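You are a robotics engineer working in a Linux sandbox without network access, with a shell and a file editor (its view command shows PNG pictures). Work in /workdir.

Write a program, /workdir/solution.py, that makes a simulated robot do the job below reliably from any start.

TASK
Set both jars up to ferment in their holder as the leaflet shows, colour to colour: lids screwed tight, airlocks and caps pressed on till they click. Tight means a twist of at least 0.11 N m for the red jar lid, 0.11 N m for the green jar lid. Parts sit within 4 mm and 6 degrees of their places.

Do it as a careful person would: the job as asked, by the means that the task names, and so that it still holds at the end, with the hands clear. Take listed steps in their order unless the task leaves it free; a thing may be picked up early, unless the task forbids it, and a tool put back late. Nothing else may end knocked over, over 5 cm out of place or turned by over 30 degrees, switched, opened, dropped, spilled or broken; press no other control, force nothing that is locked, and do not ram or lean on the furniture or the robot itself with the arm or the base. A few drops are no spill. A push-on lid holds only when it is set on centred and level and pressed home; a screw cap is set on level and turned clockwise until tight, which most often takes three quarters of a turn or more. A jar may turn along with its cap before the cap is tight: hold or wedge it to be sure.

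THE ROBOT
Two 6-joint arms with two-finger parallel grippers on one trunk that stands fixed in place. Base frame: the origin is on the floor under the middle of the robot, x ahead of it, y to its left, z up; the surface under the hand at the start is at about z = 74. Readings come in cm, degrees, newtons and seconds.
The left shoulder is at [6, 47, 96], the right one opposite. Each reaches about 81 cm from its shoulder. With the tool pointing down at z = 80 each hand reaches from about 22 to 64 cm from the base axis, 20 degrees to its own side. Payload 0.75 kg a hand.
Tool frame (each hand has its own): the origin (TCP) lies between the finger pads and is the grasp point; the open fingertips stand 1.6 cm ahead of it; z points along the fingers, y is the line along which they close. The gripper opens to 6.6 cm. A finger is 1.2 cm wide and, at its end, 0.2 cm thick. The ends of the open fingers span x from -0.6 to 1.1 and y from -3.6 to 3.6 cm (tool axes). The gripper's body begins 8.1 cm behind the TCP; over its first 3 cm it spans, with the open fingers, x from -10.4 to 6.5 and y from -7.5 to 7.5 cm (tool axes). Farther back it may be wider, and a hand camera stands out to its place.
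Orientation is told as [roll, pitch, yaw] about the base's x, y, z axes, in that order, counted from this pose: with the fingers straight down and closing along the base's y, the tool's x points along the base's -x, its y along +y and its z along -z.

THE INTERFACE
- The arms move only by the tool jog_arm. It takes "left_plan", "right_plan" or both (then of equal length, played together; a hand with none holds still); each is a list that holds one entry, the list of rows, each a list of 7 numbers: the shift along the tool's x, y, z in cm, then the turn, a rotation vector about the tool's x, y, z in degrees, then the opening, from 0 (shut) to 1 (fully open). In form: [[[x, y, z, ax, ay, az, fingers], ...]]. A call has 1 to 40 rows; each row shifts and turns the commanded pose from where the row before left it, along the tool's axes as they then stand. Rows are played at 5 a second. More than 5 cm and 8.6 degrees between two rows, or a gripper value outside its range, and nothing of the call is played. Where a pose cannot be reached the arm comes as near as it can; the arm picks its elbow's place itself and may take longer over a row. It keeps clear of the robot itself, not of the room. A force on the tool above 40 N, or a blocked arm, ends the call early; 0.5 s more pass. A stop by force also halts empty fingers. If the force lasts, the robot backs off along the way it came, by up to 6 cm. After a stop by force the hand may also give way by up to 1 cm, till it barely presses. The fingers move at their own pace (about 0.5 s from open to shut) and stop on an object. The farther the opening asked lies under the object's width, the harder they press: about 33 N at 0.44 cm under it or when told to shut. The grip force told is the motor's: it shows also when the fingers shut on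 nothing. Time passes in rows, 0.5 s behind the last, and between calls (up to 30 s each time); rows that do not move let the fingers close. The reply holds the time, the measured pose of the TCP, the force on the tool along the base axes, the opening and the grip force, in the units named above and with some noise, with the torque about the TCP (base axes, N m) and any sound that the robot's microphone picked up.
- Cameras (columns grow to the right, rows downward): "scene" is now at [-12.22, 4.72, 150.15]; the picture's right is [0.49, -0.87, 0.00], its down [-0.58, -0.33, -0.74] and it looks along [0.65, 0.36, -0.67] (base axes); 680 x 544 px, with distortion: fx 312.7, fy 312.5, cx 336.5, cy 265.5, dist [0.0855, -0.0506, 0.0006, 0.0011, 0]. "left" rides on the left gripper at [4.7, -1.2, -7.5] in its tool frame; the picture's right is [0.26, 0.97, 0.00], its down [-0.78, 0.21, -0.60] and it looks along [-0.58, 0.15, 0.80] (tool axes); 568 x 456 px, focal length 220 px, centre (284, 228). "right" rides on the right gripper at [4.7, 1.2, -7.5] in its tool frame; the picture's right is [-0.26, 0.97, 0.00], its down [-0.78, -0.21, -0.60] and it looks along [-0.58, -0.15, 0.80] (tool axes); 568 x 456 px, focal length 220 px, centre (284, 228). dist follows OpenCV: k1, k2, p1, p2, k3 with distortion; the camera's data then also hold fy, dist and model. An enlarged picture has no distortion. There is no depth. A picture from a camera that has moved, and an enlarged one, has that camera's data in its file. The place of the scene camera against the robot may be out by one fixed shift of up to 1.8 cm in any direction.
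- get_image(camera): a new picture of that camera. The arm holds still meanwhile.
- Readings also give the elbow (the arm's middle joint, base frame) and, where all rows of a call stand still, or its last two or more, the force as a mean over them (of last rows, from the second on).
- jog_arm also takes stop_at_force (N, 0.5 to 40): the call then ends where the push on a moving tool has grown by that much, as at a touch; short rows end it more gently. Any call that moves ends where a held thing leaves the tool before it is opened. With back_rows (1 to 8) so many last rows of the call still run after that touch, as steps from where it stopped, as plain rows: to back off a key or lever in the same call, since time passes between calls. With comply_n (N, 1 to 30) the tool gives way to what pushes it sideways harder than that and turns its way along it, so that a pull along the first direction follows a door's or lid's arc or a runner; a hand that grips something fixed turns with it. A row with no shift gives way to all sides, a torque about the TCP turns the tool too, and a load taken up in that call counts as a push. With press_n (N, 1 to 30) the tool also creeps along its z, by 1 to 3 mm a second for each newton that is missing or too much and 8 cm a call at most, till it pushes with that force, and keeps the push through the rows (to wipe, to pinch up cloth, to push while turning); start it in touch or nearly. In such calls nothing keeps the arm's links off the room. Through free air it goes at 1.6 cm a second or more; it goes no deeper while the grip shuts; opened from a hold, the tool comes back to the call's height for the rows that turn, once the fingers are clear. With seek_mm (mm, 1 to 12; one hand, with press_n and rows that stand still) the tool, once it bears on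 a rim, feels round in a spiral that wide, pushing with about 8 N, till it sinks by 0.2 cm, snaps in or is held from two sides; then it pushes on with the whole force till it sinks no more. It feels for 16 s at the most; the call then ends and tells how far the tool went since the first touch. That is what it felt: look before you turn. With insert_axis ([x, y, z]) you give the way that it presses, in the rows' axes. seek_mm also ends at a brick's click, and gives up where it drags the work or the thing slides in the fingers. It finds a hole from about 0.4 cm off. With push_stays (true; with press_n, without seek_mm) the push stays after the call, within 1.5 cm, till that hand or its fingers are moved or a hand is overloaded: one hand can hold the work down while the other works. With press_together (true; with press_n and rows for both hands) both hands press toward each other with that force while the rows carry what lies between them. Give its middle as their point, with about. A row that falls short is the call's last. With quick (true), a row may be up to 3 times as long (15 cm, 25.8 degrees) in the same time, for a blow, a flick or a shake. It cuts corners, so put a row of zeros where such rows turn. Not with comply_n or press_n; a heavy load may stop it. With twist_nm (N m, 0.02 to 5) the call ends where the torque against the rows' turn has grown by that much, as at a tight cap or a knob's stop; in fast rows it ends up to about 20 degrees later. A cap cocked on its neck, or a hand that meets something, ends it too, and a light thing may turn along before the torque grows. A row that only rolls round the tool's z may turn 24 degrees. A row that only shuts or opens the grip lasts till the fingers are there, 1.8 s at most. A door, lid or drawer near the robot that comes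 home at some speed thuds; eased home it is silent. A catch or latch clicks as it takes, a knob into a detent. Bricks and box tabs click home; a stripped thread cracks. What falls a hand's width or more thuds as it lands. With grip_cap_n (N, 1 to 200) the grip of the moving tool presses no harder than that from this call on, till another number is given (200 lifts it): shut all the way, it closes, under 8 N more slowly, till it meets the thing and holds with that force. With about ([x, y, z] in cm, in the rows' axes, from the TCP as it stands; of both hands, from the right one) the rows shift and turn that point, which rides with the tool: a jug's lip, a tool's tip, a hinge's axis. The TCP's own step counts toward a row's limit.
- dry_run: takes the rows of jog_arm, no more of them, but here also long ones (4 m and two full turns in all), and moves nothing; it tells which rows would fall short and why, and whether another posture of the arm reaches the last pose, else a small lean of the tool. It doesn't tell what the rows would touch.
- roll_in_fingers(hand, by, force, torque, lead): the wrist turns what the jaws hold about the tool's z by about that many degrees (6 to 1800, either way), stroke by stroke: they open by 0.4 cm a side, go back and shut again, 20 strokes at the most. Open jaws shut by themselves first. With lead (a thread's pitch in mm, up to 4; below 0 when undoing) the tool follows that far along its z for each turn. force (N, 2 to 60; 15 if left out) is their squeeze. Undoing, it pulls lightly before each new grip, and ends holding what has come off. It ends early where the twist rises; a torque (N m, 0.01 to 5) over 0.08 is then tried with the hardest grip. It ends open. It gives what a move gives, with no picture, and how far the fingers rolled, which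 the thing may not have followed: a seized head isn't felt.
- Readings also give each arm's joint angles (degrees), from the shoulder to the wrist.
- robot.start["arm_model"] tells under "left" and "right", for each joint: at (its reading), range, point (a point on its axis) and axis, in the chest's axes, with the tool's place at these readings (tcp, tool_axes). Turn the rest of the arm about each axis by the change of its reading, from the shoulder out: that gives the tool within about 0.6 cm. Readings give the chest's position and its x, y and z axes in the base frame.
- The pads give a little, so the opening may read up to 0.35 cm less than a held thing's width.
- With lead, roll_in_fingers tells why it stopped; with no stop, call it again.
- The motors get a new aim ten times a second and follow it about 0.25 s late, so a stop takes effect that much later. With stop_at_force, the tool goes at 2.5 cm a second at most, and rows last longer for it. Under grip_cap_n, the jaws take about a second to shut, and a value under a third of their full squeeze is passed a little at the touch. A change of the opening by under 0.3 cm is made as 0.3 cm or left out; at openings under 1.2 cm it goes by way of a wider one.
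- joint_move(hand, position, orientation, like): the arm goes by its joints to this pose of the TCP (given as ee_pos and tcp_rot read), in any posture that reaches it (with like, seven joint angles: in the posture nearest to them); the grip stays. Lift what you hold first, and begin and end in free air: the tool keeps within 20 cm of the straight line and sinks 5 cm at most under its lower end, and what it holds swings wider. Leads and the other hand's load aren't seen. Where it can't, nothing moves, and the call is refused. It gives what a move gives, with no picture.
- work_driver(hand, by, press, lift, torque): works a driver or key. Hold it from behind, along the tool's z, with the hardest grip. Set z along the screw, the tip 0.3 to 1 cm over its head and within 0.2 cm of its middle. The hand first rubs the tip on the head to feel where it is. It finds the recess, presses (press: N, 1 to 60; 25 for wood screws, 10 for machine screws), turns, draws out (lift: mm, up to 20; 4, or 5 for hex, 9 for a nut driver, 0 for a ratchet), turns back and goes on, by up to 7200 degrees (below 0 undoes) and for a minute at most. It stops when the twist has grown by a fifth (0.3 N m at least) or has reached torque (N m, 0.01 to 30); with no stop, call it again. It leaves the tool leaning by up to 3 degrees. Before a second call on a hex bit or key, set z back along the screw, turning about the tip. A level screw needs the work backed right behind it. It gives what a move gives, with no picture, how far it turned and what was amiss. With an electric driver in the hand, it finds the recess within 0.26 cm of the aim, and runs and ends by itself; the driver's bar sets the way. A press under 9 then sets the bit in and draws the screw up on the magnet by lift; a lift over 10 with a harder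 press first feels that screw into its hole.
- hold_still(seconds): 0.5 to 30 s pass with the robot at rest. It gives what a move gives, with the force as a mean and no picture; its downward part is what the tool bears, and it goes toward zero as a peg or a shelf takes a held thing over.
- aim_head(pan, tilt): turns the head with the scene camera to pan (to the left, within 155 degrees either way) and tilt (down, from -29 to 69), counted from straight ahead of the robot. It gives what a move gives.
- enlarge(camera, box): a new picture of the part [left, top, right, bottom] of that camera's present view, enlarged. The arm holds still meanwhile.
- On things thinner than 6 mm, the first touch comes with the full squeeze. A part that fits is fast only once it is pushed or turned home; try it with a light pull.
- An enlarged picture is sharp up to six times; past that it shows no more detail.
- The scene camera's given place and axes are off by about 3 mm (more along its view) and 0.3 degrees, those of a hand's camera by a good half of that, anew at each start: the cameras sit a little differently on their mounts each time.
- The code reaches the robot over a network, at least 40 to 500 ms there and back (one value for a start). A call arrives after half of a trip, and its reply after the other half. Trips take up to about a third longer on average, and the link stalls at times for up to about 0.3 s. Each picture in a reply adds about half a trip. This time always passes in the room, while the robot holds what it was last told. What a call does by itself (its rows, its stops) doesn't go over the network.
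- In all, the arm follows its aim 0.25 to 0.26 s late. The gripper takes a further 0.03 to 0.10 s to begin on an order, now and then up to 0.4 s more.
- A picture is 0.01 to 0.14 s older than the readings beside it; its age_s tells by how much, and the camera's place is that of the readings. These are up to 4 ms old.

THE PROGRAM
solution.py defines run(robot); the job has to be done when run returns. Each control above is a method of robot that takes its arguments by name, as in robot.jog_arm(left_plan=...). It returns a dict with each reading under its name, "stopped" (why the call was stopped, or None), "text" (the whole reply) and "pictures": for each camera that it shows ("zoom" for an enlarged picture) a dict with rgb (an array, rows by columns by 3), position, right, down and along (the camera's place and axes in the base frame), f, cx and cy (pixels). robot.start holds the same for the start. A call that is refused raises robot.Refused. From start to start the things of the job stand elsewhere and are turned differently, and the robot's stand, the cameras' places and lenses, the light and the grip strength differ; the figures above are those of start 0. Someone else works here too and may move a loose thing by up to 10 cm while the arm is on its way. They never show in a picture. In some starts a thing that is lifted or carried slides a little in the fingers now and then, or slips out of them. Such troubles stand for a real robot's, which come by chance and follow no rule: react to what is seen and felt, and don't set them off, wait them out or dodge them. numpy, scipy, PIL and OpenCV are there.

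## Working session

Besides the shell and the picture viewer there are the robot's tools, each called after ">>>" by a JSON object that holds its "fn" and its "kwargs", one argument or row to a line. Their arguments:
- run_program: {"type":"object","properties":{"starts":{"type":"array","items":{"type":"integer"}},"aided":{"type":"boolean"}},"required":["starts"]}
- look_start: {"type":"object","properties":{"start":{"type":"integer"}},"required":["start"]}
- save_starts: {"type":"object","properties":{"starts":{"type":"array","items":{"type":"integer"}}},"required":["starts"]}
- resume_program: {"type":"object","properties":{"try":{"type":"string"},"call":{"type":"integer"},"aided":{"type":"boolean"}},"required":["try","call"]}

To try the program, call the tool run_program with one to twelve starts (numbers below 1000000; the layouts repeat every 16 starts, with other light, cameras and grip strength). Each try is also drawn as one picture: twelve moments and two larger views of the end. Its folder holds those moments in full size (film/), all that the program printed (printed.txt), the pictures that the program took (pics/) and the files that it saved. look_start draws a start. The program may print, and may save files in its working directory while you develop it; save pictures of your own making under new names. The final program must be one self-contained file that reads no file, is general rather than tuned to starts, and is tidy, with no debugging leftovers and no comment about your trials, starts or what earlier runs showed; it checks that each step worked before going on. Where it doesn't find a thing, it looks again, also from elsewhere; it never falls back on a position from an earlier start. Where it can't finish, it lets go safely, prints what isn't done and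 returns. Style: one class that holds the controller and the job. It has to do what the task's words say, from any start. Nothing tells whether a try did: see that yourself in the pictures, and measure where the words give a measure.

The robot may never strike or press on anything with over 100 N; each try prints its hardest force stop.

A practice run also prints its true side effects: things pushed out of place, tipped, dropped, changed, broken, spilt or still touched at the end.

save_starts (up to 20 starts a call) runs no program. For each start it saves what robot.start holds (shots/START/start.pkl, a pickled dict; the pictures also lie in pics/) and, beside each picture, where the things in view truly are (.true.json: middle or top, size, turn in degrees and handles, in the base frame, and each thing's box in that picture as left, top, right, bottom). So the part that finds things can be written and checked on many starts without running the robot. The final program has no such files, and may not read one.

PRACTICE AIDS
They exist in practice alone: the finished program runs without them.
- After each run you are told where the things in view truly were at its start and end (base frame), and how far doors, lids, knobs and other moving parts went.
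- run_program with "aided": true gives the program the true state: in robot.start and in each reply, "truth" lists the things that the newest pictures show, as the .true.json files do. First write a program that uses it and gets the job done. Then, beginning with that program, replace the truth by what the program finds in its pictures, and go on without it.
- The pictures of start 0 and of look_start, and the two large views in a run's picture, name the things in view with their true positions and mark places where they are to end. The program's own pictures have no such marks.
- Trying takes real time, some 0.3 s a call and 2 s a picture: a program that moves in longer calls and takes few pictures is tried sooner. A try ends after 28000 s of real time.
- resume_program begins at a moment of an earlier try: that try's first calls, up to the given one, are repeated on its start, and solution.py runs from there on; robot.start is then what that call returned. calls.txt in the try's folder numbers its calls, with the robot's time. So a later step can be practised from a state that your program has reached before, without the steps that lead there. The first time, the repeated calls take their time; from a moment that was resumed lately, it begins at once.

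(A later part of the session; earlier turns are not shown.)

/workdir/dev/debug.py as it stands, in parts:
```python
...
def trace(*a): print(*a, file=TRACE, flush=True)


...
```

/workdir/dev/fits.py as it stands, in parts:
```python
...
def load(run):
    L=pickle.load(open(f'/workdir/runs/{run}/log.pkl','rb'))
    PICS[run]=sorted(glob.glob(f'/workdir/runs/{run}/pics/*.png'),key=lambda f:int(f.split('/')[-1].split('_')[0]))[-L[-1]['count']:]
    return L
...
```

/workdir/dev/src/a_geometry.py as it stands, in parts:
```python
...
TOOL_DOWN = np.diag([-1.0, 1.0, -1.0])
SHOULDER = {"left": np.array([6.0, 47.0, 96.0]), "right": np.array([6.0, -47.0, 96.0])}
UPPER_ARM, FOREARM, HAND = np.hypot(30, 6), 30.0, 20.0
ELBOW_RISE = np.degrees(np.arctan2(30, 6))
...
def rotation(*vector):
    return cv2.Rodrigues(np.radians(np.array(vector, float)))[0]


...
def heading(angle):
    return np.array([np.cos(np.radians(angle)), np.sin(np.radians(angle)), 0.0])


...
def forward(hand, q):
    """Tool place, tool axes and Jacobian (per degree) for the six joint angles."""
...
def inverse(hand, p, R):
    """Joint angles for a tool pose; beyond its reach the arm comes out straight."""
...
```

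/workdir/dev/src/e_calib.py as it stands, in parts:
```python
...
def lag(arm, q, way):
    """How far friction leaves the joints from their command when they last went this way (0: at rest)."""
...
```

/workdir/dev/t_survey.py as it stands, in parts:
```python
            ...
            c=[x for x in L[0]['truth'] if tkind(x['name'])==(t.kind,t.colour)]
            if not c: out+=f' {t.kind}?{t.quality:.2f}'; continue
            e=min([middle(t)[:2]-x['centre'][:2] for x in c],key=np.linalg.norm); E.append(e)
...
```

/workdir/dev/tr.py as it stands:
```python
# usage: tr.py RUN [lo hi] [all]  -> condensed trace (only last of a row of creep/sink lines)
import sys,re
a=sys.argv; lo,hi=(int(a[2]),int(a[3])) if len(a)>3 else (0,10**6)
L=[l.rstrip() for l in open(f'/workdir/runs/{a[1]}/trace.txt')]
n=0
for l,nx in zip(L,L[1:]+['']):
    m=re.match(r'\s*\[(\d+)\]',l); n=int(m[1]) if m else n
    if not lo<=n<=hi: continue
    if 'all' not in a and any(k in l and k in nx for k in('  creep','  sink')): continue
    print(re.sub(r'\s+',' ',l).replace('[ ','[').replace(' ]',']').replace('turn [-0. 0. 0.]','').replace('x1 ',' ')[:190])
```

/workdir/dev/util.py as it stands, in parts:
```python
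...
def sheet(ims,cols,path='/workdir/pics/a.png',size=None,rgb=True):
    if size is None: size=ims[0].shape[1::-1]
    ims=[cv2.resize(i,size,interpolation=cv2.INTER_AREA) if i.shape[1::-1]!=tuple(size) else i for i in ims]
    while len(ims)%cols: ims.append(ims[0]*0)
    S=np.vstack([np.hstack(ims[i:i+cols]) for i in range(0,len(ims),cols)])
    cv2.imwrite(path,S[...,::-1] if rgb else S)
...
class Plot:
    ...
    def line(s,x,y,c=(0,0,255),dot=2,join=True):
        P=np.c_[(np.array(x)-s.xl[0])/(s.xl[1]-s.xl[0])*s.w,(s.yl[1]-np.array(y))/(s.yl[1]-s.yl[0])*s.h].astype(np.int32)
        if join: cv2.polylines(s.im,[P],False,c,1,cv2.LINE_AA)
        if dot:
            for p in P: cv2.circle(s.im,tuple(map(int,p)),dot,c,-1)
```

```bash
cd /workdir && sed -i "s/out+=f' {t.kind}?{t.quality:.2f}'/out+=f' {t.kind}?'/; s/out+=f\" {t.kind\[:3\]}{getattr(t,'quality',0):.2f}\"+/out+=/" dev/t_survey.py && python3 dev/t_survey.py 'range(16)' | cut -c1-120; cat > dev/lint.py <<'E'
# usage: lint.py [file] -> undefined globals, unused top-level names/methods, long lines
import ast,sys,builtins,re,symtable
f=sys.argv[1] if len(sys.argv)>1 else '/workdir/solution.py'; s=open(f).read(); T=symtable.symtable(s,f,'exec')
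top={x.get_name() for x in T.get_symbols() if x.is_assigned() or x.is_imported() or x.is_namespace()}
def walk(t):
    for x in t.get_symbols():
        if x.is_global() and x.is_referenced() and x.get_name() not in top and not hasattr(builtins,x.get_name()) and x.get_name()!='SPY': print('undefined',x.get_name(),'in',t.get_name())
        if t.get_type()=='function' and x.is_local() and not x.is_referenced() and x.get_name() not in('_','self') and not any(x.get_name() in c.get_identifiers() for c in t.get_children()): print('unused local',x.get_name(),'in',t.get_name())
    for c in t.get_children(): walk(c)
walk(T); A=ast.parse(s); M={n.name for c in A.body if isinstance(c,ast.ClassDef) and c.name=='Fermenter' for n in c.body if isinstance(n,ast.FunctionDef)}
for n in top|M:
    if len(re.findall(r'\b'+n+r'\b',s))<2: print('unused',n)
attrs=set(re.findall(r'self\.(\w+)\(',s))-M
print('unknown methods',attrs,'| lines',s.count('\n'),'| long',sum(len(l)>120 for l in s.split('\n')))
E
python3 dev/lint.py
```

```text
0 4.6s n13 dz-0.2 [ 1.18 -1.34] [0.11 0.1 ] (90)(-0) rack? [(array([63., 26.]), -8, 42)]
1 4.7s n13 dz-0.4 [-0.79 -1.03] [0.07 0.06] (1)(1) rack? [(array([74.,  4.]), 7, 42), (array([72., 67.]), 3, 8)]
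2 4.8s n13 dz0.1 [-0.56 -0.32] [0.07 0.08] (5)(-1) rack? [(array([66., 10.]), -5, 42), (array([62., 63.]), 1, 18)]
3 4.6s n13 dz0.8 [ 0.52 -0.81] [0.04 0.09] (-1)(1) rack? [(array([62.,  2.]), 1, 42), (array([63., 66.]), 2, 14)]
4 4.7s n13 dz-0.1 [ 1.27 -0.96] [0.05 0.05] (90)(-0) rack? [(array([66., 11.]), -6, 42), (array([64., 62.]), 1, 19)]
5 4.7s n13 dz-0.6 [-0.35 -1.32] [0.11 0.07] (1)(2) rack? [(array([62., 67.]), 3, 9), (array([64., 11.]), 4, 43)]
6 4.9s n13 dz0.1 [1.19 0.02] [0.08 0.04] (-0)(-1) rack? [(array([59., 66.]), 2, 13), (array([60.,  5.]), -8, 42)]
7 5.2s n13 dz-0.5 [1.18 0.82] [0.06 0.04] (1)(2) rack? [(array([73., 21.]), -2, 42)]
8 4.7s n13 dz0.8 [-0.42 -0.75] [0.2  0.08] (1)(-0) rack? [(array([67., 20.]), -3, 43), (array([68., 66.]), 2, 14)]
9 4.9s n13 dz0.3 [-1.03 -0.91] [0.15 0.07] (-0)(-2) rack? [(array([73., -3.]), 1, 43), (array([71., 63.]), 2, 19)]
10 4.9s n13 dz-0.3 [-1.43  0.06] [0.14 0.08] (-0)(-1) rack? [(array([57., 65.]), 1, 12), (array([55., 10.]), 0, 42)]
11 4.6s n13 dz-0.1 [-0.54 -0.85] [0.12 0.07] (0)(92) rack? [(array([63.,  5.]), 2, 42), (array([62., 65.]), 2, 13)]
12 4.6s n13 dz-0.7 [0.18 1.15] [0.12 0.05] (-0)(-0) rack? [(array([63., 66.]), 2, 11), (array([63., 17.]), 4, 42)]
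13 4.7s n13 dz0.2 [0.14 1.14] [0.12 0.07] (-0)(-0) rack? [(array([69., 14.]), -4, 46), (array([68., 66.]), 2, 12)]
14 5.1s n13 dz0.6 [ 0.56 -0.16] [0.07 0.06] (0)(1) rack? [(array([63., 11.]), 6, 42), (array([63., 66.]), 1, 13)]
15 5.0s n13 dz0.5 [-1.06 -1.12] [0.14 0.08] (-0)(-0) rack? [(array([67., 68.]), 2, 9), (array([66., 16.]), -3, 43)]
unused local .0 in genexpr
unused local corners in outline
unused local own in paint
unused local slope in make_view
unused local strength in make_view
unused local .0 in genexpr
unused local .0 in genexpr
unused local random in fit
unused local .0 in genexpr
unused local spread in spot
unused local .0 in genexpr
unused local right in find_clutter
unused local opening in finger_points
unused local side in finger_points
unused local half in finger_points
unused local thick in finger_points
unused local .0 in genexpr
unused local pose in strain
unused local .0 in genexpr
unused local .0 in genexpr
unused local world in plan_seating
unused local touching in plan_seating
unused local sink in plan_seating
unused local arm in plan_seatings
unused local world in plan_seatings
unused local mouth in plan_seatings
unused local stack in plan_seatings
unused local arm in plan_direct
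unused local world in plan_direct
unused local part in plan_direct
unused local world in ferry_grasps
unused local holds in ferry_grasps
unused local yaws in free_places
unused local hold in plan_release
unused local .0 in genexpr
unused local .0 in genexpr
unused local .0 in genexpr
unused local a in between
unused local b in between
unused local room in plan_route
unused local .0 in genexpr
unused local .0 in genexpr
unused local .0 in genexpr
unused local .0 in genexpr
unused local trial in misfit
unused local push in move
unused local p in creep
unused local R in creep
unused local shift in creep
unused local rows in survey
unused local .0 in genexpr
unused local .0 in genexpr
unused local holder in stacked
unused local part in forget
unused local p in look
unused local R in look
unused local .0 in genexpr
unused local .0 in genexpr
unused local gone in clear_ahead
unused local .0 in genexpr
unused local lid in arc
unknown methods set() | lines 1667 | long 29
```

```bash
cd /workdir && sed -i "/unused local/d" dev/lint.py && python3 dev/lint.py
```

```text
unknown methods set() | lines 1667 | long 29
```

>>> {"fn": "run_program", "kwargs": {
  "starts": [1,2,3,4,5,6],
  "aided": true
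}}

```text
start 1: the program ran to its end; ended at 2666 s after 1604 calls; force stops 0; side effects: none; picture: runs/033_start1/film.png
truly, at the start (base frame, cm): jar holder middle [55.6, 6.2, 75.5], turned 3.0 degrees; beet jar middle [60.5, 46.4, 79.7], turned -37.0 degrees; glass weight middle [64.1, 33.9, 75.4], turned 110.0 degrees; airlock float middle [53.7, 15.5, 75.6], turned 106.0 degrees; bean jar middle [43.4, 38.8, 79.7], turned 8.0 degrees; glass weight middle [45.1, 16.3, 75.4], turned 154.0 degrees; airlock float middle [40.1, -16.4, 75.6], turned -61.0 degrees; red jar lid middle [45.2, 27.7, 75.4], turned 169.0 degrees; red airlock middle [34.2, 14.7, 75.6], turned 159.0 degrees; red airlock cap middle [56.0, -16.4, 74.6], turned -140.0 degrees; green jar lid middle [62.1, 22.2, 75.4], turned -3.0 degrees; green airlock middle [56.8, -4.6, 75.6], turned -96.0 degrees; green airlock cap middle [47.5, -6.9, 74.6], turned -36.0 degrees; drying block middle [63.0, -7.5, 75.0], turned -90.0 degrees
truly, at the end (base frame, cm): jar holder middle [55.3, 6.3, 75.5], turned 3.0 degrees; beet jar middle [49.8, 6.1, 80.5], turned 118.0 degrees; glass weight middle [64.1, 33.9, 75.4], turned 110.0 degrees; airlock float middle [49.8, 6.0, 90.8], turned 109.0 degrees; bean jar middle [54.6, 33.3, 79.8], turned 26.0 degrees; glass weight middle [49.8, 6.1, 84.4], turned 49.0 degrees; airlock float middle [40.1, -16.4, 75.6], turned -61.0 degrees; red jar lid middle [49.8, 6.1, 86.5], turned 82.0 degrees; red airlock middle [49.8, 6.1, 89.8], turned 116.0 degrees; red airlock cap middle [49.8, 6.1, 93.1], turned -132.0 degrees; green jar lid middle [62.2, 23.7, 75.4], turned -3.0 degrees; green airlock middle [56.8, -4.6, 75.6], turned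 -96.0 degrees; green airlock cap middle [47.5, -6.9, 74.6], turned -36.0 degrees; hub nut middle [41.5, 58.0, 74.8], turned 0.0 degrees; lock peg middle [41.5, 66.0, 76.1], turned -90.0 degrees; square slider middle [51.0, 56.5, 75.5], turned -96.0 degrees
Trouble: the green jar does not go in
Trouble: the left arm was stopped: stopped in row 9 (left hand): the arm was blocked; the commanded pose is now the measured one
Trouble: the left arm was stopped: stopped in row 10 (left hand): the arm was blocked; the commanded pose is now the measured one
Trouble: the green jar does not go in
Trouble: the green jar does not go in
Trouble: the green jar does not go in
Trouble: the left arm was stopped: stopped in row 9 (left hand): the arm was blocked; the commanded pose is now the measured one
Trouble: the left arm was stopped: stopped in row 13 (left hand): the arm was blocked; the commanded pose is now the measured one
Trouble: the red jar does not go in
Trouble: the weight does not go in
Not done: jar (green), weight (green), lid (green), airlock (green), float (green), cap (green)

start 2: the program ran to its end; ended at 2108 s after 1372 calls; force stops 0; side effects: none; picture: runs/033_start2/film.png
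truly, at the start (base frame, cm): jar holder middle [50.3, 7.4, 75.5], turned -110.0 degrees; beet jar middle [35.9, 1.2, 79.7], turned -162.0 degrees; glass weight middle [37.5, 36.4, 75.4], turned 26.0 degrees; airlock float middle [38.2, 18.2, 75.6], turned 65.0 degrees; bean jar middle [33.6, 25.7, 79.7], turned 151.0 degrees; glass weight middle [57.6, 27.4, 75.4], turned 23.0 degrees; airlock float middle [28.5, -20.8, 75.6], turned -147.0 degrees; red jar lid middle [45.9, 28.5, 75.4], turned 69.0 degrees; red airlock middle [60.9, -19.1, 75.6], turned -115.0 degrees; red airlock cap middle [39.0, -9.0, 74.6], turned -103.0 degrees; green jar lid middle [28.8, 16.0, 75.4], turned 165.0 degrees; green airlock middle [46.5, -11.9, 75.6], turned 79.0 degrees; green airlock cap middle [26.7, 3.7, 74.6], turned 54.0 degrees; drying block middle [53.0, -17.5, 75.0], turned -90.0 degrees; square slider middle [41.0, 46.5, 75.5], turned -96.0 degrees; hub nut middle [31.5, 48.0, 74.8], turned 0.0 degrees
truly, at the end (base frame, cm): jar holder middle [50.1, 7.6, 75.5], turned -111.0 degrees; beet jar middle [52.1, 12.7, 80.5], turned 126.0 degrees; glass weight middle [52.0, 12.8, 84.4], turned -170.0 degrees; airlock float middle [48.0, 2.4, 90.8], turned 124.0 degrees; bean jar middle [48.2, 2.3, 80.5], turned 104.0 degrees; glass weight middle [48.1, 2.3, 84.4], turned -82.0 degrees; red jar lid middle [52.1, 12.7, 86.5], turned -165.0 degrees; red airlock middle [52.1, 12.7, 89.8], turned 124.0 degrees; red airlock cap middle [52.1, 12.7, 93.1], turned -80.0 degrees; green jar lid middle [48.2, 2.3, 86.5], turned -47.0 degrees; green airlock middle [48.2, 2.3, 89.8], turned 165.0 degrees; green airlock cap middle [48.2, 2.3, 93.1], turned 131.0 degrees; lock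 peg middle [31.5, 56.0, 76.1], turned -90.0 degrees; hub nut middle [31.5, 48.0, 74.8], turned 0.0 degrees; square slider middle [41.0, 54.5, 75.5], turned -86.0 degrees; square slider middle [41.0, 46.5, 75.5], turned -96.0 degrees
Trouble: the green jar does not go in
Trouble: the weight does not go in
Both jars are set up.

start 3: the program ran to its end; ended at 3416 s after 2285 calls; force stops 1, the hardest at 40 N; side effects: none; picture: runs/033_start3/film.png
truly, at the start (base frame, cm): jar holder middle [46.3, 7.7, 75.5], turned 155.0 degrees; beet jar middle [53.0, 26.8, 79.7], turned 33.0 degrees; glass weight middle [24.3, 24.0, 75.4], turned -150.0 degrees; airlock float middle [33.8, -14.7, 75.6], turned -175.0 degrees; bean jar middle [69.8, 39.4, 79.7], turned -128.0 degrees; glass weight middle [43.2, 24.0, 75.4], turned 113.0 degrees; airlock float middle [46.5, -12.7, 75.6], turned 167.0 degrees; red jar lid middle [33.9, 23.3, 75.4], turned 134.0 degrees; red airlock middle [44.0, -18.5, 75.6], turned 166.0 degrees; red airlock cap middle [27.7, 0.4, 74.6], turned -36.0 degrees; green jar lid middle [35.5, 38.9, 75.4], turned 33.0 degrees; green airlock middle [33.1, -20.8, 75.6], turned 142.0 degrees; green airlock cap middle [38.7, -6.0, 74.6], turned 46.0 degrees; drying block middle [53.0, -12.5, 75.0], turned -90.0 degrees
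truly, at the end (base frame, cm): jar holder middle [46.7, 7.8, 75.5], turned 154.0 degrees; beet jar middle [55.3, 4.4, 82.7], turned -156.0 degrees; glass weight middle [41.7, 10.1, 84.4], turned -165.0 degrees; airlock float middle [46.8, 39.0, 74.9], turned 167.0 degrees; bean jar middle [41.7, 10.2, 80.5], turned 97.0 degrees; glass weight middle [55.3, 4.3, 86.6], turned -75.0 degrees; red jar lid middle [55.3, 4.4, 88.7], turned -143.0 degrees; red airlock middle [55.3, 4.4, 92.0], turned 94.0 degrees; red airlock cap middle [59.1, 21.4, 76.0], turned 0.0 degrees; green jar lid middle [41.7, 10.2, 86.5], turned 176.0 degrees; green airlock middle [41.7, 10.2, 89.8], turned -173.0 degrees; green airlock cap middle [41.7, 10.2, 93.1], turned 58.0 degrees; lock peg middle [31.5, 61.0, 76.1], turned -90.0 degrees; hub nut middle [31.5, 53.0, 74.8], turned 0.0 degrees; square slider middle [41.0, 51.5, 75.5], turned -96.0 degrees; square slider middle [41.0, 59.5, 75.5], turned -86.0 degrees
Trouble: the red jar does not go in
Trouble: the weight does not go in
Trouble: the weight does not go in
Trouble: the weight does not go in
Trouble: the red lid does not go in
Trouble: the float is not between the fingers
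Trouble: the float is not between the fingers
Trouble: the left arm was stopped: stopped in row 3 (left hand): the force on the tool passed its limit at 40 N (the readings are from after the stop); the commanded pose is now the measured one
Trouble: the float does not go in
Trouble: the red cap does not click
Trouble: the red cap does not click
Trouble: the red cap does not click
Trouble: the red cap does not click
Trouble: the red cap does not click
Trouble: the red cap does not click
Not done: cap (red)

start 4: the program ran to its end; ended at 1796 s after 1131 calls; force stops 0; side effects: none; picture: runs/033_start4/film.png
truly, at the start (base frame, cm): jar holder middle [50.9, 6.3, 75.5], turned -74.0 degrees; beet jar middle [38.2, 6.8, 79.7], turned 83.0 degrees; glass weight middle [29.4, 38.5, 75.4], turned -151.0 degrees; airlock float middle [26.9, 18.7, 75.6], turned 32.0 degrees; bean jar middle [55.4, 36.2, 79.7], turned 138.0 degrees; glass weight middle [37.4, 15.2, 75.4], turned -15.0 degrees; airlock float middle [33.5, -26.0, 75.6], turned 170.0 degrees; red jar lid middle [27.7, 6.1, 75.4], turned -130.0 degrees; red airlock middle [44.0, -3.4, 75.6], turned -85.0 degrees; red airlock cap middle [27.1, -4.4, 74.6], turned -97.0 degrees; green jar lid middle [43.2, 32.2, 75.4], turned -118.0 degrees; green airlock middle [35.6, -12.7, 75.6], turned 27.0 degrees; green airlock cap middle [44.8, -9.6, 74.6], turned 47.0 degrees; drying block middle [53.0, -17.5, 75.0], turned -90.0 degrees; square slider middle [41.0, 46.5, 75.5], turned -96.0 degrees
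truly, at the end (base frame, cm): jar holder middle [50.6, 6.4, 75.5], turned -75.0 degrees; beet jar middle [49.2, 11.7, 80.5], turned -6.0 degrees; glass weight middle [29.4, 38.5, 75.4], turned -151.0 degrees; airlock float middle [49.4, 11.7, 90.8], turned 114.0 degrees; bean jar middle [53.7, 26.6, 79.8], turned 142.0 degrees; glass weight middle [49.3, 11.7, 84.4], turned -68.0 degrees; airlock float middle [33.5, -26.0, 75.6], turned 170.0 degrees; red jar lid middle [49.2, 11.7, 86.5], turned 15.0 degrees; red airlock middle [49.2, 11.7, 89.8], turned 84.0 degrees; red airlock cap middle [49.2, 11.7, 93.1], turned -48.0 degrees; green jar lid middle [43.2, 32.2, 75.4], turned -118.0 degrees; green airlock middle [35.6, -12.7, 75.6], turned 27.0 degrees; green airlock cap middle [44.8, -9.6, 74.6], turned 47.0 degrees; lock peg middle [31.5, 56.0, 76.1], turned -90.0 degrees; hub nut middle [31.5, 48.0, 74.8], turned 0.0 degrees; square slider middle [41.0, 54.5, 75.5], turned -86.0 degrees
Trouble: the green jar is not where it was
Trouble: the green jar does not go in
Trouble: the green jar does not go in
Trouble: the green jar does not go in
Trouble: the green jar does not go in
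Trouble: the green jar does not go in
Trouble: the red cap does not click
Not done: jar (green), weight (green), lid (green), airlock (green), float (green), cap (green)

start 5: the program ran to its end; ended at 1320 s after 812 calls; force stops 0; side effects: none; picture: runs/033_start5/film.png
truly, at the start (base frame, cm): jar holder middle [35.3, 17.0, 75.5], turned -7.0 degrees; beet jar middle [53.3, 27.2, 79.7], turned 179.0 degrees; glass weight middle [52.4, 13.9, 75.4], turned 3.0 degrees; airlock float middle [51.8, 8.3, 75.6], turned -146.0 degrees; bean jar middle [53.1, 45.5, 79.7], turned -140.0 degrees; glass weight middle [42.8, 29.2, 75.4], turned 43.0 degrees; airlock float middle [56.6, 2.4, 75.6], turned -66.0 degrees; red jar lid middle [33.6, 30.7, 75.4], turned 143.0 degrees; red airlock middle [40.8, -12.2, 75.6], turned -74.0 degrees; red airlock cap middle [33.3, 0.0, 74.6], turned -44.0 degrees; green jar lid middle [33.6, 45.6, 75.4], turned 73.0 degrees; green airlock middle [57.5, -6.5, 75.6], turned -102.0 degrees; green airlock cap middle [34.6, -12.2, 74.6], turned -85.0 degrees; drying block middle [53.0, -7.5, 75.0], turned -90.0 degrees; leaflet middle [73.0, 12.7, 87.3], turned -86.0 degrees; square slider middle [41.0, 56.5, 75.5], turned -96.0 degrees
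truly, at the end (base frame, cm): jar holder middle [35.1, 17.1, 75.5], turned -7.0 degrees; beet jar middle [29.7, 17.9, 80.5], turned 4.0 degrees; glass weight middle [40.5, 16.5, 84.4], turned -141.0 degrees; airlock float middle [40.4, 16.5, 90.8], turned -93.0 degrees; bean jar middle [40.5, 16.4, 80.5], turned -23.0 degrees; glass weight middle [29.7, 17.8, 84.4], turned -68.0 degrees; airlock float middle [29.6, 18.1, 90.8], turned -74.0 degrees; red jar lid middle [29.7, 17.9, 86.5], turned -100.0 degrees; red airlock middle [29.7, 17.9, 89.8], turned 97.0 degrees; red airlock cap middle [29.7, 17.9, 93.1], turned -19.0 degrees; green jar lid middle [40.5, 16.4, 86.5], turned 105.0 degrees; green airlock middle [40.5, 16.4, 89.8], turned 121.0 degrees; green airlock cap middle [40.5, 16.4, 93.1], turned -62.0 degrees; hub nut middle [31.5, 58.0, 74.8], turned 0.0 degrees; lock peg middle [31.5, 66.0, 76.1], turned -90.0 degrees; square slider middle [41.0, 56.5, 75.5], turned -96.0 degrees
Both jars are set up.

start 6: the program ran to its end; ended at 2493 s after 1521 calls; force stops 0; side effects: ferment rack was pushed out of place; picture: runs/033_start6/film.png
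truly, at the start (base frame, cm): jar holder middle [45.6, 7.6, 75.5], turned 96.0 degrees; beet jar middle [41.9, 29.3, 79.7], turned -156.0 degrees; glass weight middle [29.2, 1.8, 75.4], turned -146.0 degrees; airlock float middle [33.6, 21.6, 75.6], turned -173.0 degrees; bean jar middle [55.9, 40.7, 79.7], turned 161.0 degrees; glass weight middle [41.3, 41.7, 75.4], turned -45.0 degrees; airlock float middle [35.0, -16.2, 75.6], turned -97.0 degrees; red jar lid middle [28.4, 29.6, 75.4], turned -167.0 degrees; red airlock middle [24.9, 19.7, 75.6], turned -63.0 degrees; red airlock cap middle [27.4, -8.8, 74.6], turned -89.0 degrees; green jar lid middle [27.9, 42.9, 75.4], turned 113.0 degrees; green airlock middle [22.9, -20.5, 75.6], turned 67.0 degrees; green airlock cap middle [26.4, 9.3, 74.6], turned -47.0 degrees; drying block middle [48.0, -12.5, 75.0], turned -90.0 degrees; square slider middle [36.0, 51.5, 75.5], turned -96.0 degrees; spinner lid middle [48.0, 55.0, 75.2], turned -65.0 degrees
truly, at the end (base frame, cm): jar holder middle [38.7, -6.6, 75.5], turned 140.0 degrees; beet jar middle [42.8, -10.1, 80.5], turned -90.0 degrees; glass weight middle [34.3, -3.1, 84.4], turned -12.0 degrees; airlock float middle [34.3, -2.9, 90.8], turned -135.0 degrees; bean jar middle [34.4, -3.1, 80.5], turned -110.0 degrees; glass weight middle [41.3, 41.7, 75.4], turned -45.0 degrees; airlock float middle [35.0, -16.2, 75.6], turned -97.0 degrees; red jar lid middle [28.4, 29.6, 75.4], turned -167.0 degrees; red airlock middle [24.9, 19.7, 75.6], turned -63.0 degrees; red airlock cap middle [27.4, -8.8, 74.6], turned -89.0 degrees; green jar lid middle [34.4, -3.1, 86.5], turned 51.0 degrees; green airlock middle [34.4, -3.1, 89.8], turned 102.0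 degrees; green airlock cap middle [34.4, -3.1, 93.1], turned 20.0 degrees; lock peg middle [26.5, 61.0, 76.1], turned -90.0 degrees; hub nut middle [26.5, 53.0, 74.8], turned 0.0 degrees; square slider middle [36.0, 51.5, 75.5], turned -96.0 degrees
Trouble: the weight does not go in
Trouble: the red jar is not where it was
Trouble: the red jar is not where it was
Trouble: the weight does not go in
Trouble: the weight does not go in
Trouble: the left arm was stopped: row 4 (row 4: joint 2 at its end (1 is at the shoulder); short by 2.2 cm and 0.0 degrees)
Trouble: the green cap does not click
Trouble: the green cap does not click
Not done: weight (red), lid (red), airlock (red), float (red), cap (red)
```

```bash
cd /workdir/dev && python3 tr.py 033_start1 0 150 | cut -c1-170
```

```text
[2] t2 cpu1 take_stock
[2] t2 cpu1 survey
 [12] loose ['red jar', 'green jar', 'red lid', 'green lid', 'red airlock', 'green airlock', 'weight', 'weight', 'red cap', 'green cap', 'float', 'float']
[12] t17 cpu7 calibrate left
 [15] fit holderx7 q0.90 shift [1.4 -0.31 -0.32] turn [-1.9 -0.7 1.7]
 [19] fit jarx2 q0.81 shift [0.75 -0.35 -0.05] turn [-0.2 0.9 -0.4]
 [22] fit holderx6 q0.84 shift [0.38 0.14 0.17] turn [1. -0.5 0.8]
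 [25] fit holderx5 q0.85 shift [-0. 0.06 -0.04] turn [0.3 0. -0.2]
 [28] fit holderx7 q0.81 shift [0.15 -0.14 0.09] turn [0.4 0.2 0.1]
 [31] fit holderx8 q0.84 shift [-0.34 -0.15 -0.09] turn [0.3 -0.6 0.2]
 [34] fit holderx8 q0.92 shift [-0.11 0.07 -0.19] turn [0.2 -0.4 -0.]
 [37] fit jarx3 q0.81 shift [0.09 -0.03 -0.04] turn [0.2 -0.1 0.2]
 errors [0.34 -0.2 -0.07 1.36 0.36 -3.98 -1.89 0.06 -0.15 -0.44 -0.05 0.05 0.25 -0.03 0.03] gains [1. 1.08 1.2] bias [-0.02 -0. 0.04 -0.29 -0.01 -0.09 0.02 -0.05 -0.04 0.
[37] t94 cpu12 clear_ahead
 [37] red lid later costs 0.0
 [37] green lid later costs 0.5
 [37] green airlock later costs 1.9
 [37] weight later costs 0.0
 [37] red cap later costs 0.1
 [37] green cap later costs 0.1
 [37] float later costs 0.5
[37] t94 cpu16 install jar green
 [37] tilt 30 cost 1.4
[37] t94 cpu16 pick jar
 [41] fit jar q0.82 shift [-0. -0.19 -0.09] turn [0. -0. -0.]
 [43] grasp error [-0.08 -0.11 0.] force [-3.7, 0.6, 0.3]
 [44] width 5.8
[47] t131 cpu17 line_up
 [51] fit jar q0.72 shift [0.01 0.11 0.07] turn [0.5 0.2 -0.]
 [51] fit holder q0.66 shift [0.02 0.1 0.04] turn [-0. -0. -0.]
 [51] miss [0.32 0.1 0.04] radial 0.19 lean 2.1
 [55] fit jar q0.76 shift [0.06 -0.01 -0.01] turn [-0.4 0. -0.]
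 [55] fit holder q0.65 shift [-0.26 0.2 -0.01] turn [-0. -0. 0.3]
 [55] miss [0.05 0.04 0.79] radial 0.01 lean 2.1
 [59] fit jar q0.72 shift [-0.05 0.05 0.02] turn [0.1 0.3 -0.]
 [59] fit holder q0.65 shift [-0.01 -0.03 0.] turn [-0. -0. 0.2]
 [59] miss [0.34 0.12 0.05] radial 0.20 lean 1.8
 [63] fit jar q0.76 shift [-0.01 0.01 0.] turn [0. 0. -0.]
 [63] fit holder q0.64 shift [-0.02 0.01 -0.] turn [-0. -0. 0.3]
 [63] miss [0.28 -0.06 -0.06] radial 0.26 lean 1.7
 [65] fit jar q0.74 shift [0. -0.01 -0.] 
 [65] fit holder q0.64 shift [-0.01 -0. 0.] 
 [65] close miss [0.29 -0.06 -0.12]
[66] t157 cpu18 line_up
 [70] fit jar q0.76 shift [0.04 -0.05 -0.01] turn [-0. 0. -0.]
 [70] fit holder q0.67 shift [-0. -0. 0.01] turn [-0.1 0. 0.1]
 [70] miss [0.08 0.34 -0.39] radial -0.14 lean 1.2
 [72] creep [0.01 0.06 -0.04]
 [74] fit jar q0.76 shift [-0.01 0. 0.] turn [0. -0. 0.]
 [74] fit holder q0.69 shift [-0. -0.01 0.] 
 [74] close miss [0.01 0.04 -0.07]
 [77] sink [-0.02 -0.1 0.07] behind 0.38 [7.5, -6.3, -6.2]
[78] t174 cpu19 line_up
 [82] fit jar q0.72 shift [-0.02 0. 0.01] turn [0.2 -0.1 0.]
 [82] fit holder q0.69 shift [-0.01 -0. -0.02] turn [-0. 0. 0.1]
 [82] miss [0.34 0.1 -0.06] radial 0.21 lean 1.7
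 [86] fit jar q0.73 shift [0. 0.04 0.01] turn [-0.2 0.2 -0.]
 [86] fit holder q0.68 shift [0.02 0.01 0.02] turn [-0.1 0. 0.1]
 [86] miss [0.41 0.15 0.03] radial 0.24 lean 1.6
 [90] fit jar q0.76 shift [0. -0.01 -0.] turn [0. 0. 0.]
 [90] fit holder q0.64 shift [-0. 0.01 0.] turn [-0. -0. 0.1]
 [90] miss [0.35 -0.06 0.09] radial 0.31 lean 1.8
 [94] fit jar q0.75 shift [0.03 -0.03 -0.01] turn [-0. 0. -0.]
 [94] fit holder q0.69 shift [-0. -0.03 -0.] turn [-0. 0. 0.1]
 [94] miss [0.22 0.05 -0.34] radial 0.14 lean 1.5
 [98] creep [0.14 -0.14 -0.42]
 [100] fit jar q0.77 shift [0. -0. -0.] turn [-0. 0.1 -0.]
 [100] fit holder q0.68 shift [0.02 0.03 -0.] 
 [100] close miss [0.12 -0.08 -0.46]
[101] t207 cpu21 line_up
 [105] fit jar q0.76 shift [-0.03 0.02 0.01] turn [0. -0.1 0.]
 [105] fit holder q0.65 shift [-0.08 0.03 0.] turn [-0. -0. 0.3]
 [105] miss [0.16 -0.03 0.33] radial 0.14 lean 1.6
 [109] fit jar q0.75 shift [0.02 -0.01 -0.] turn [-0. -0. 0.]
 [109] fit holder q0.69 shift [-0.02 -0. 0.01] turn [-0. -0. 0.1]
 [109] miss [0.19 0.12 -0.14] radial 0.08 lean 1.5
 [113] fit jar q0.76 shift [-0.03 0.04 0.01] turn [0. -0. 0.]
 [113] fit holder q0.63 shift [0.02 0.02 -0.01] turn [0. -0.1 0.4]
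 [113] miss [0.3 0.01 0.08] radial 0.23 lean 1.5
 [117] fit jar q0.75 shift [0. 0.01 -0.] turn [0. 0. 0.]
 [117] fit holder q0.64 shift [0. -0.01 -0.01] turn [-0. -0. 0.2]
 [117] miss [0.3 0.06 0.03] radial 0.21 lean 1.7
 [119] fit jar q0.74 shift [-0. -0. 0.] turn [-0. -0. -0.]
 [119] fit holder q0.65 shift [-0. 0. 0.] 
 [119] close miss [0.32 0.05 -0.05]
[120] t235 cpu22 line_up
 [124] fit jar q0.76 shift [0.05 -0.06 -0.01] turn [-0. 0. -0.]
 [124] fit holder q0.69 shift [-0. 0.02 0.01] turn [-0. -0. 0.2]
 [124] miss [0.16 0.3 -0.28] radial -0.06 lean 1.5
 [128] fit jar q0.76 shift [-0.01 0. 0.] turn [0. -0. 0.]
 [128] fit holder q0.67 shift [-0. -0.03 -0.01] turn [-0. 0. 0.2]
 [128] miss [0.06 0.25 -0.62] radial -0.10 lean 1.4
 [130] creep [-0.03 0.04 -0.44]
 [132] fit jar q0.77 shift [0. -0. -0.] turn [-0. 0.1 -0.]
 [132] fit holder q0.67 shift [0. 0. -0.] 
 [132] close miss [-0.03 0.03 -0.35]
 [137] sink [-0.12 0.04 -0.04] behind 0.33 [10.4, -8.0, -5.2]
[138] t261 cpu23 line_up
 [142] fit jar q0.75 shift [-0.01 0. 0.] turn [-0. -0.1 -0.]
 [142] fit holder q0.68 shift [0. 0.01 0.] turn [-0. -0. 0.2]
 [142] miss [0.15 0.09 -0.94] radial 0.07 lean 0.9
 [146] fit jar q0.76 shift [-0. 0.01 0.] turn [-0. 0. -0.]
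 [146] fit holder q0.68 shift [-0.01 0.01 -0.01] turn [-0. -0. 0.1]
 [146] miss [0.34 0.02 -0.13] radial 0.26 lean 1.6
 [150] fit jar q0.75 shift [-0.01 0.02 0.] turn [0. -0. 0.]
 [150] fit holder q0.64 shift [0. -0. 0.02] turn [-0. -0. 0.2]
 [150] miss [0.5 -0.11 0.02] radial 0.46 lean 1.9
```

```bash
cd /workdir/dev && cat lagview.py && python3 lagview.py 033_start1 38 80 | cut -c1-200
```

```text
from fits import *
def q_of(r,h='left'): return inverse(h,np.array(r[h+'_ee_pos']),Rotation.from_euler('xyz',r[h+'_tcp_rot'],degrees=True).as_matrix()@TOOL_DOWN)
L=load(sys.argv[1]); last=np.zeros(6); p=R=None; lo,hi=int(sys.argv[2]),int(sys.argv[3]); cmd0=np.zeros(6); pic=np.zeros(6)
for d in L:
    if d['type']=='state' and p is None: p,R,_=forward('left',pickle.loads(d['state'])['left'].aim)
    if d['type']=='call' and d['name']=='joint_move' and d['args']['hand']=='left':
        p=np.array(d['args']['position']); R=Rotation.from_euler('xyz',d['args']['orientation'],degrees=True).as_matrix()@TOOL_DOWN
    if d['type']=='call' and 'left_plan' in d['args']:
        for row in d['args']['left_plan'][0]: p=p+R@row[:3]; R=R@rotation(*row[3:6])
        q=q_of(d['reply']); cmd=inverse('left',p,R)
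        if lo<=d['n']<=hi: print(d['n'],'q',q.round(0),'dcmd',cmd-cmd0,'dq',q-last,'lag',q-cmd)
        last=q; cmd0=cmd
    if d['type']=='fit' and lo<=d['n']<=hi and abs(d['cam']['q']-pic).max()>0:
        pic=d['cam']['q']
        if abs(pic-last).max()>.07: print('     pic-reading',pic-last)
38 q [-36.  26.  82. -24.  55.  58.] dcmd [0. 0. 0. 0. 0. 0.] dq [ 0.1  -0.19  0.07  0.07  0.06  0.01] lag [ 0.03  2.23  0.07  0.38  0.21 -0.28]
39 q [  6.   2. 129.  40.  41. -87.] dcmd [  41.99  -21.47   47.38   65.27  -13.56 -145.06] dq [  41.81  -23.78   47.18   64.53  -13.58 -144.32] lag [-0.15 -0.07 -0.12 -0.35  0.2   0.47]
     pic-reading [-0.01  0.06 -0.02 -0.11  0.07  0.08]
42 q [  1.  11. 129.  49.  33. -93.] dcmd [-5.05  8.9  -1.24  8.28 -8.35 -6.24] dq [-4.85  8.95 -0.21  8.5  -8.29 -6.48] lag [ 0.05 -0.03  0.91 -0.13  0.25  0.23]
43 q [ -1.  15. 128.  53.  30. -96.] dcmd [-1.68  4.02 -0.82  4.21 -2.87 -3.45] dq [-1.8   4.02 -0.93  3.96 -2.89 -3.12] lag [-0.07 -0.03  0.8  -0.38  0.24  0.55]
44 q [ -1.  15. 128.  53.  30. -97.] dcmd [0. 0. 0. 0. 0. 0.] dq [-0.04  0.03 -0.04  0.38 -0.04 -0.56] lag [-0.12 -0.01  0.76  0.    0.19 -0.  ]
45 q [ -1.  11. 127.  46.  34. -88.] dcmd [-0.06 -6.88 -1.29 -6.46  4.02  8.66] dq [ 0.03 -4.47 -1.28 -6.47  3.97  8.64] lag [-0.03  2.41  0.76 -0.01  0.15 -0.02]
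46 q [-28.  44.  61.  12.  47. -21.] dcmd [-27.34  35.3  -66.04 -34.58  13.04  66.89] dq [-27.31  33.89 -65.93 -34.62  13.15  67.01] lag [ 0.    0.99  0.87 -0.04  0.26  0.09]
47 q [-37.  58.  34.  -1.  58.   2.] dcmd [ -8.57  13.21 -26.75 -12.71  11.23  24.15] dq [ -8.44  13.21 -26.57 -12.34  11.2   23.65] lag [ 0.14  0.99  1.05  0.32  0.24 -0.4 ]
48 q [-37.  62.  26.  -1.  62.   3.] dcmd [-0.48  4.36 -8.66 -0.32  4.3   0.64] dq [-0.53  3.99 -8.04 -0.29  3.86  0.56] lag [ 0.08  0.62  1.67  0.35 -0.2  -0.48]
49 q [-37.  61.  33.  -1.  57.   3.] dcmd [ 0.54 -5.79  9.05  0.75 -5.59 -1.  ] dq [ 0.19 -0.24  7.2   0.23 -5.07 -0.09] lag [-0.27  6.16 -0.18 -0.17  0.32  0.42]
     pic-reading [-0.01 -0.03  0.06 -0.06 -0.03  0.13]
52 q [-37.  61.  29.  -0.  60.   3.] dcmd [-0.47  4.87 -7.03  0.08  4.03  0.91] dq [-0.19 -0.38 -4.51  0.27  2.87  0.3 ] lag [ 0.02  0.91  2.34  0.01 -0.85 -0.19]
53 q [-37.  61.  35.  -0.  56.   3.] dcmd [ 0.54 -5.43  8.34 -0.03 -5.23 -1.03] dq [ 0.46  0.23  6.11 -0.04 -4.12 -0.56] lag [-0.07  6.57  0.11 -0.01  0.26  0.28]
     pic-reading [ 0.   -0.21  0.49 -0.   -0.28  0.  ]
56 q [-37.  61.  30.  -1.  60.   3.] dcmd [-0.65  0.7  -4.57 -0.88  3.59  1.13] dq [-0.56 -0.26 -5.04 -0.83  4.03  0.68] lag [ 0.02  5.6  -0.36  0.04  0.71 -0.17]
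57 q [-37.  59.  38.  -1.  54.   3.] dcmd [ 0.54 -2.12  7.31  0.75 -4.72 -0.99] dq [ 0.29 -1.71  7.84  0.63 -5.57 -0.17] lag [-0.22  6.01  0.17 -0.08 -0.14  0.66]
     pic-reading [ 0.01 -0.02  0.01  0.01  0.11 -0.02]
60 q [-37.  59.  33.  -1.  58.   3.] dcmd [-0.61  4.88 -7.15 -0.95  4.29  1.07] dq [-0.38 -0.39 -4.5  -0.77  3.32  0.32] lag [ 0.01  0.74  2.82  0.1  -1.11 -0.09]
61 q [-37.  59.  38.  -1.  54.   3.] dcmd [ 0.54 -4.88  7.27  0.75 -4.7  -0.98] dq [ 0.33 -0.07  5.24  0.24 -3.58 -0.32] lag [-0.19  5.55  0.79 -0.41  0.01  0.57]
     pic-reading [ 0.01 -0.13  0.07  0.01  0.06 -0.01]
66 q [-37.  59.  37.  -1.  55.   3.] dcmd [-0.14  1.45 -0.82 -0.45  0.62  0.5 ] dq [-0.01 -0.24 -0.96 -0.26  0.92  0.14] lag [-0.06  3.85  0.65 -0.22  0.3   0.2 ]
67 q [-37.  59.  31.  -1.  59.   4.] dcmd [-0.41  3.28 -6.17  0.19  3.92  0.49] dq [-0.32  0.47 -6.05  0.13  3.97  0.26] lag [ 0.02  1.04  0.77 -0.28  0.35 -0.03]
68 q [-37.  59.  38.  -1.  54.   3.] dcmd [ 0.54 -4.84  7.2   0.21 -4.67 -0.97] dq [ 0.17 -0.24  6.51  0.06 -4.87 -0.15] lag [-0.34  5.64  0.08 -0.43  0.14  0.8 ]
71 q [-37.  59.  38.  -1.  54.   3.] dcmd [ 0.13  0.    0.16  0.09 -0.16 -0.16] dq [ 0.22 -0.02  0.17  0.08 -0.04 -0.32] lag [-0.25  5.61  0.09 -0.45  0.26  0.64]
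72 q [-37.  59.  39.  -1.  53.   3.] dcmd [ 0.04  0.    0.26  0.03 -0.26 -0.05] dq [ 0.   -0.1   0.65 -0.07 -0.55  0.13] lag [-0.29  5.52  0.48 -0.55 -0.04  0.82]
75 q [-37.  58.  40.  -1.  53.   3.] dcmd [ 0.02  0.    0.32  0.01 -0.33 -0.02] dq [ 0.   -0.21  0.85 -0.   -0.54  0.01] lag [-0.31  5.3   1.01 -0.56 -0.25  0.85]
76 q [-37.  58.  40.  -1.  53.   3.] dcmd [ 0.02  0.15 -0.    0.01 -0.15 -0.02] dq [ 0.01 -0.05  0.01  0.01  0.03 -0.01] lag [-0.32  5.11  1.02 -0.56 -0.07  0.86]
77 q [-37.  58.  40.  -1.  53.   3.] dcmd [ 0.02  0.15 -0.    0.01 -0.15 -0.02] dq [ 0.09 -0.09  0.07 -0.02 -0.18 -0.15] lag [-0.25  4.86  1.1  -0.6  -0.1   0.73]
78 q [-37.  58.  38.  -1.  53.   3.] dcmd [-0.21  0.85 -0.6  -0.64  0.52  0.68] dq [ 0.02  0.16 -1.23 -0.18  0.78 -0.02] lag [-0.02  4.17  0.47 -0.13  0.16  0.03]
79 q [-37.  59.  31.  -1.  59.   4.] dcmd [-0.55  3.47 -6.95  0.3   5.04  0.56] dq [-0.49  0.64 -7.03  0.32  5.27  0.47] lag [ 0.04  1.34  0.39 -0.12  0.39 -0.05]
80 q [-37.  59.  38.  -1.  54.   3.] dcmd [ 0.54 -4.8   7.12  0.21 -4.62 -0.98] dq [ 0.24  0.    6.43  0.26 -4.53 -0.85] lag [-0.25  6.14 -0.29 -0.07  0.48  0.07]
```

```bash
cd /workdir/dev && cat > lagfit.py <<'E'
from fits import *
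from util import Plot
def q_of(r,h='left'): return inverse(h,np.array(r[h+'_ee_pos']),Rotation.from_euler('xyz',r[h+'_tcp_rot'],degrees=True).as_matrix()@TOOL_DOWN)
def samples(run):
    L=load(run); p=R=None; out=[]; last=None
    for d in L:
        if d['type']!='call': continue
        r=d['reply']
        if d['name']=='joint_move' and d['args']['hand']=='left':
            p=np.array(d['args']['position']); R=Rotation.from_euler('xyz',d['args']['orientation'],degrees=True).as_matrix()@TOOL_DOWN; last=q_of(r)
        if 'left_plan' in d['args'] and p is not None:
            Q=[inverse('left',p,R)]
            for row in d['args']['left_plan'][0]: p=p+R@row[:3]; R=R@rotation(*row[3:6]); Q.append(inverse('left',p,R))
            Q=np.array(Q); q=q_of(r); way=np.zeros(6)
            for j in range(6):
                need=[1.5,7,3,2,2,2][j]
                if Q[-1,j]-Q[:,j].min()>need and Q[:,j].max()-Q[-1,j]<.05: way[j]=1
                if Q[:,j].max()-Q[-1,j]>need and Q[-1,j]-Q[:,j].min()<.05: way[j]=-1
            if not r['stopped'] and abs(Q[-1]-Q[-2]).max()<1e-6 and abs(r['left_ft_force'][2])<14 and len(Q)>3:
                out.append((d['n'],q,way,q-Q[-1],5.74<r['left_opening']<5.95 and row[6]==0 and r['left_ee_pos'][2]<200 and jar(run,d['n'])))
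            last=q
    return out
import re,functools
@functools.cache
def steps(run): return [(int(a),b) for a,b in re.findall(r'\[(\d+)\] t\d+ cpu\d+ install (\w+)',open(f'/workdir/runs/{run}/trace.txt').read())]
def jar(run,n): return ([k for a,k in steps(run) if a<n]+[''])[-2:][0]=='jar'
def loads(q):
    p,R,J=forward('left',q); wrist,hand=((p-b*R[:,2]-SHOULDER['left'])@heading(q[0]) for b in(HAND,12)); el=UPPER_ARM*np.cos(np.radians(ELBOW_RISE-q[1])); tcp=(p-SHOULDER['left'])@heading(q[0])
    return .083*el+.044*wrist+.074*hand, tcp, .044*(wrist-el)+.074*(hand-el), tcp-el
if __name__=='__main__':
  for run in sys.argv[1:]:
    S=samples(run); o=run
    for j,k in((1,0),(2,2)):
      for w in(1,-1):
        D=[(loads(q)[k],loads(q)[k+1]*jr*.033,lag[j]) for n,q,way,lag,jr in S if way[j]==w]; D=np.array(D)
        A=np.c_[np.ones(len(D)),D[:,0]-(6 if j==1 else 3),D[:,1]]; x=np.linalg.lstsq(A,D[:,2],rcond=None)[0]
        o+=f" | j{j}{w:+d} n{len(D)} {x} sd{np.std(A@x-D[:,2]):.2f}"
    print(o)
    print('     others',[ (j,w,round(float(np.median([lag[j] for n,q,way,lag,jr in S if way[j]==w])),2)) for j in(0,3,4,5) for w in(1,-1)])
E
python3 lagfit.py 030_start0 033_start{1,2,3,4,5,6}; grep -n "class Plot" -A14 util.py
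```

```text
030_start0 | j1+1 n35 [-0.04  0.04  0.  ] sd0.51 | j1-1 n15 [2.11 0.24 0.24] sd0.12 | j2+1 n13 [0.07 0.22 0.17] sd0.14 | j2-1 n31 [0.56 0.94 0.  ] sd0.38
     others [(0, 1, -0.54), (0, -1, -0.16), (3, 1, 0.26), (3, -1, 0.2), (4, 1, -0.33), (4, -1, 0.19), (5, 1, -0.04), (5, -1, 0.08)]
033_start1 | j1+1 n42 [-0.12 -0.25  0.65] sd0.76 | j1-1 n21 [1.66 0.39 1.63] sd0.52 | j2+1 n126 [ 0.28  0.22 -0.03] sd0.55 | j2-1 n124 [ 1.54  0.19 -0.23] sd0.70
     others [(0, 1, -0.59), (0, -1, -0.39), (3, 1, -0.19), (3, -1, 0.02), (4, 1, -0.2), (4, -1, 0.24), (5, 1, 0.03), (5, -1, 0.41)]
033_start2 | j1+1 n55 [-0.2  -0.25  0.54] sd0.73 | j1-1 n18 [1.53 0.26 0.97] sd0.38 | j2+1 n95 [ 0.76  0.9  -0.71] sd0.56 | j2-1 n95 [ 1.59  1.58 -0.94] sd0.72
     others [(0, 1, -0.23), (0, -1, 0.05), (3, 1, 0.28), (3, -1, 0.02), (4, 1, -0.97), (4, -1, -0.24), (5, 1, 0.06), (5, -1, 0.21)]
033_start3 | j1+1 n67 [-0.35  0.11  0.33] sd0.63 | j1-1 n42 [ 1.8   0.26 -0.04] sd0.53 | j2+1 n151 [ 0.28  0.04 -0.2 ] sd0.54 | j2-1 n150 [ 1.03  0.22 -0.14] sd0.83
     others [(0, 1, -0.89), (0, -1, -0.41), (3, 1, -0.18), (3, -1, -0.14), (4, 1, -0.33), (4, -1, 0.09), (5, 1, 0.45), (5, -1, 0.83)]
033_start4 | j1+1 n36 [ 0.36 -0.03  0.28] sd0.42 | j1-1 n23 [2.34 0.37 1.07] sd0.21 | j2+1 n78 [ 0.09  0.77 -0.21] sd0.96 | j2-1 n76 [ 0.79  0.9  -0.08] sd0.75
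     others [(0, 1, -0.19), (0, -1, 0.1), (3, 1, 0.17), (3, -1, 0.07), (4, 1, -0.69), (4, -1, -0.06), (5, 1, -0.29), (5, -1, -0.07)]
033_start5 | j1+1 n39 [-0.33  0.15  0.  ] sd0.47 | j1-1 n26 [1.97 0.22 0.  ] sd0.20 | j2+1 n30 [-0.12  0.03  0.11] sd0.27 | j2-1 n37 [0.65 0.47 0.41] sd0.42
     others [(0, 1, -0.19), (0, -1, 0.09), (3, 1, -0.27), (3, -1, 0.12), (4, 1, 0.03), (4, -1, 0.41), (5, 1, -0.29), (5, -1, 0.3)]
033_start6 | j1+1 n51 [ 0.53 -0.44  0.  ] sd0.98 | j1-1 n38 [2.23 0.16 0.  ] sd0.36 | j2+1 n110 [0.01 0.28 0.44] sd0.69 | j2-1 n113 [ 0.97  1.27 -0.01] sd1.84
     others [(0, 1, -0.05), (0, -1, 0.25), (3, 1, -0.05), (3, -1, 0.18), (4, 1, -0.3), (4, -1, 0.3), (5, 1, -0.25), (5, -1, 0.11)]
19:class Plot:
20-    def __init__(s,w,h,xl,yl,title=''):
21-        s.im=np.full((h,w,3),255,np.uint8); s.xl,s.yl,s.w,s.h=xl,yl,w,h
22-        s.line([xl[0],xl[1]],[0,0],(200,200,200),0); s.line([0,0],yl,(200,200,200),0)
23-        cv2.putText(s.im,f'{title} x{xl} y{yl}',(2,12),0,.4,(0,0,0))
24-    def line(s,x,y,c=(0,0,255),dot=2,join=True):
25-        P=np.c_[(np.array(x)-s.xl[0])/(s.xl[1]-s.xl[0])*s.w,(s.yl[1]-np.array(y))/(s.yl[1]-s.yl[0])*s.h].astype(np.int32)
26-        if join: cv2.polylines(s.im,[P],False,c,1,cv2.LINE_AA)
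27-        if dot:
28-            for p in P: cv2.circle(s.im,tuple(map(int,p)),dot,c,-1)
```

```bash
cd /workdir/dev && cat > t1.py <<'E'
from lagfit import *
from util import sheet
ims=[]
for run in ['030_start0','033_start3','033_start5']:
    S=samples(run); L=load(run); jm=[d['n'] for d in L if d['type']=='call' and d['name']=='joint_move']
    for j,yl in((0,(-1.5,1)),(1,(-2,6)),(2,(-2,4)),(4,(-1.5,1.5))):
        P=Plot(420,300,(0,S[-1][0]),yl,f'{run} j{j}')
        for w,c in((1,(255,0,0)),(-1,(0,0,255))):
            D=np.array([(n,lag[j]) for n,q,way,lag,jr in S if way[j]==w]); P.line(D[:,0],D[:,1],c,2,False)
        for n in jm: P.line([n,n],yl,(0,200,0),0)
        ims.append(P.im)
sheet(ims,4,size=(420,300))
E
python3 t1.py
```

```text
(no output)
```

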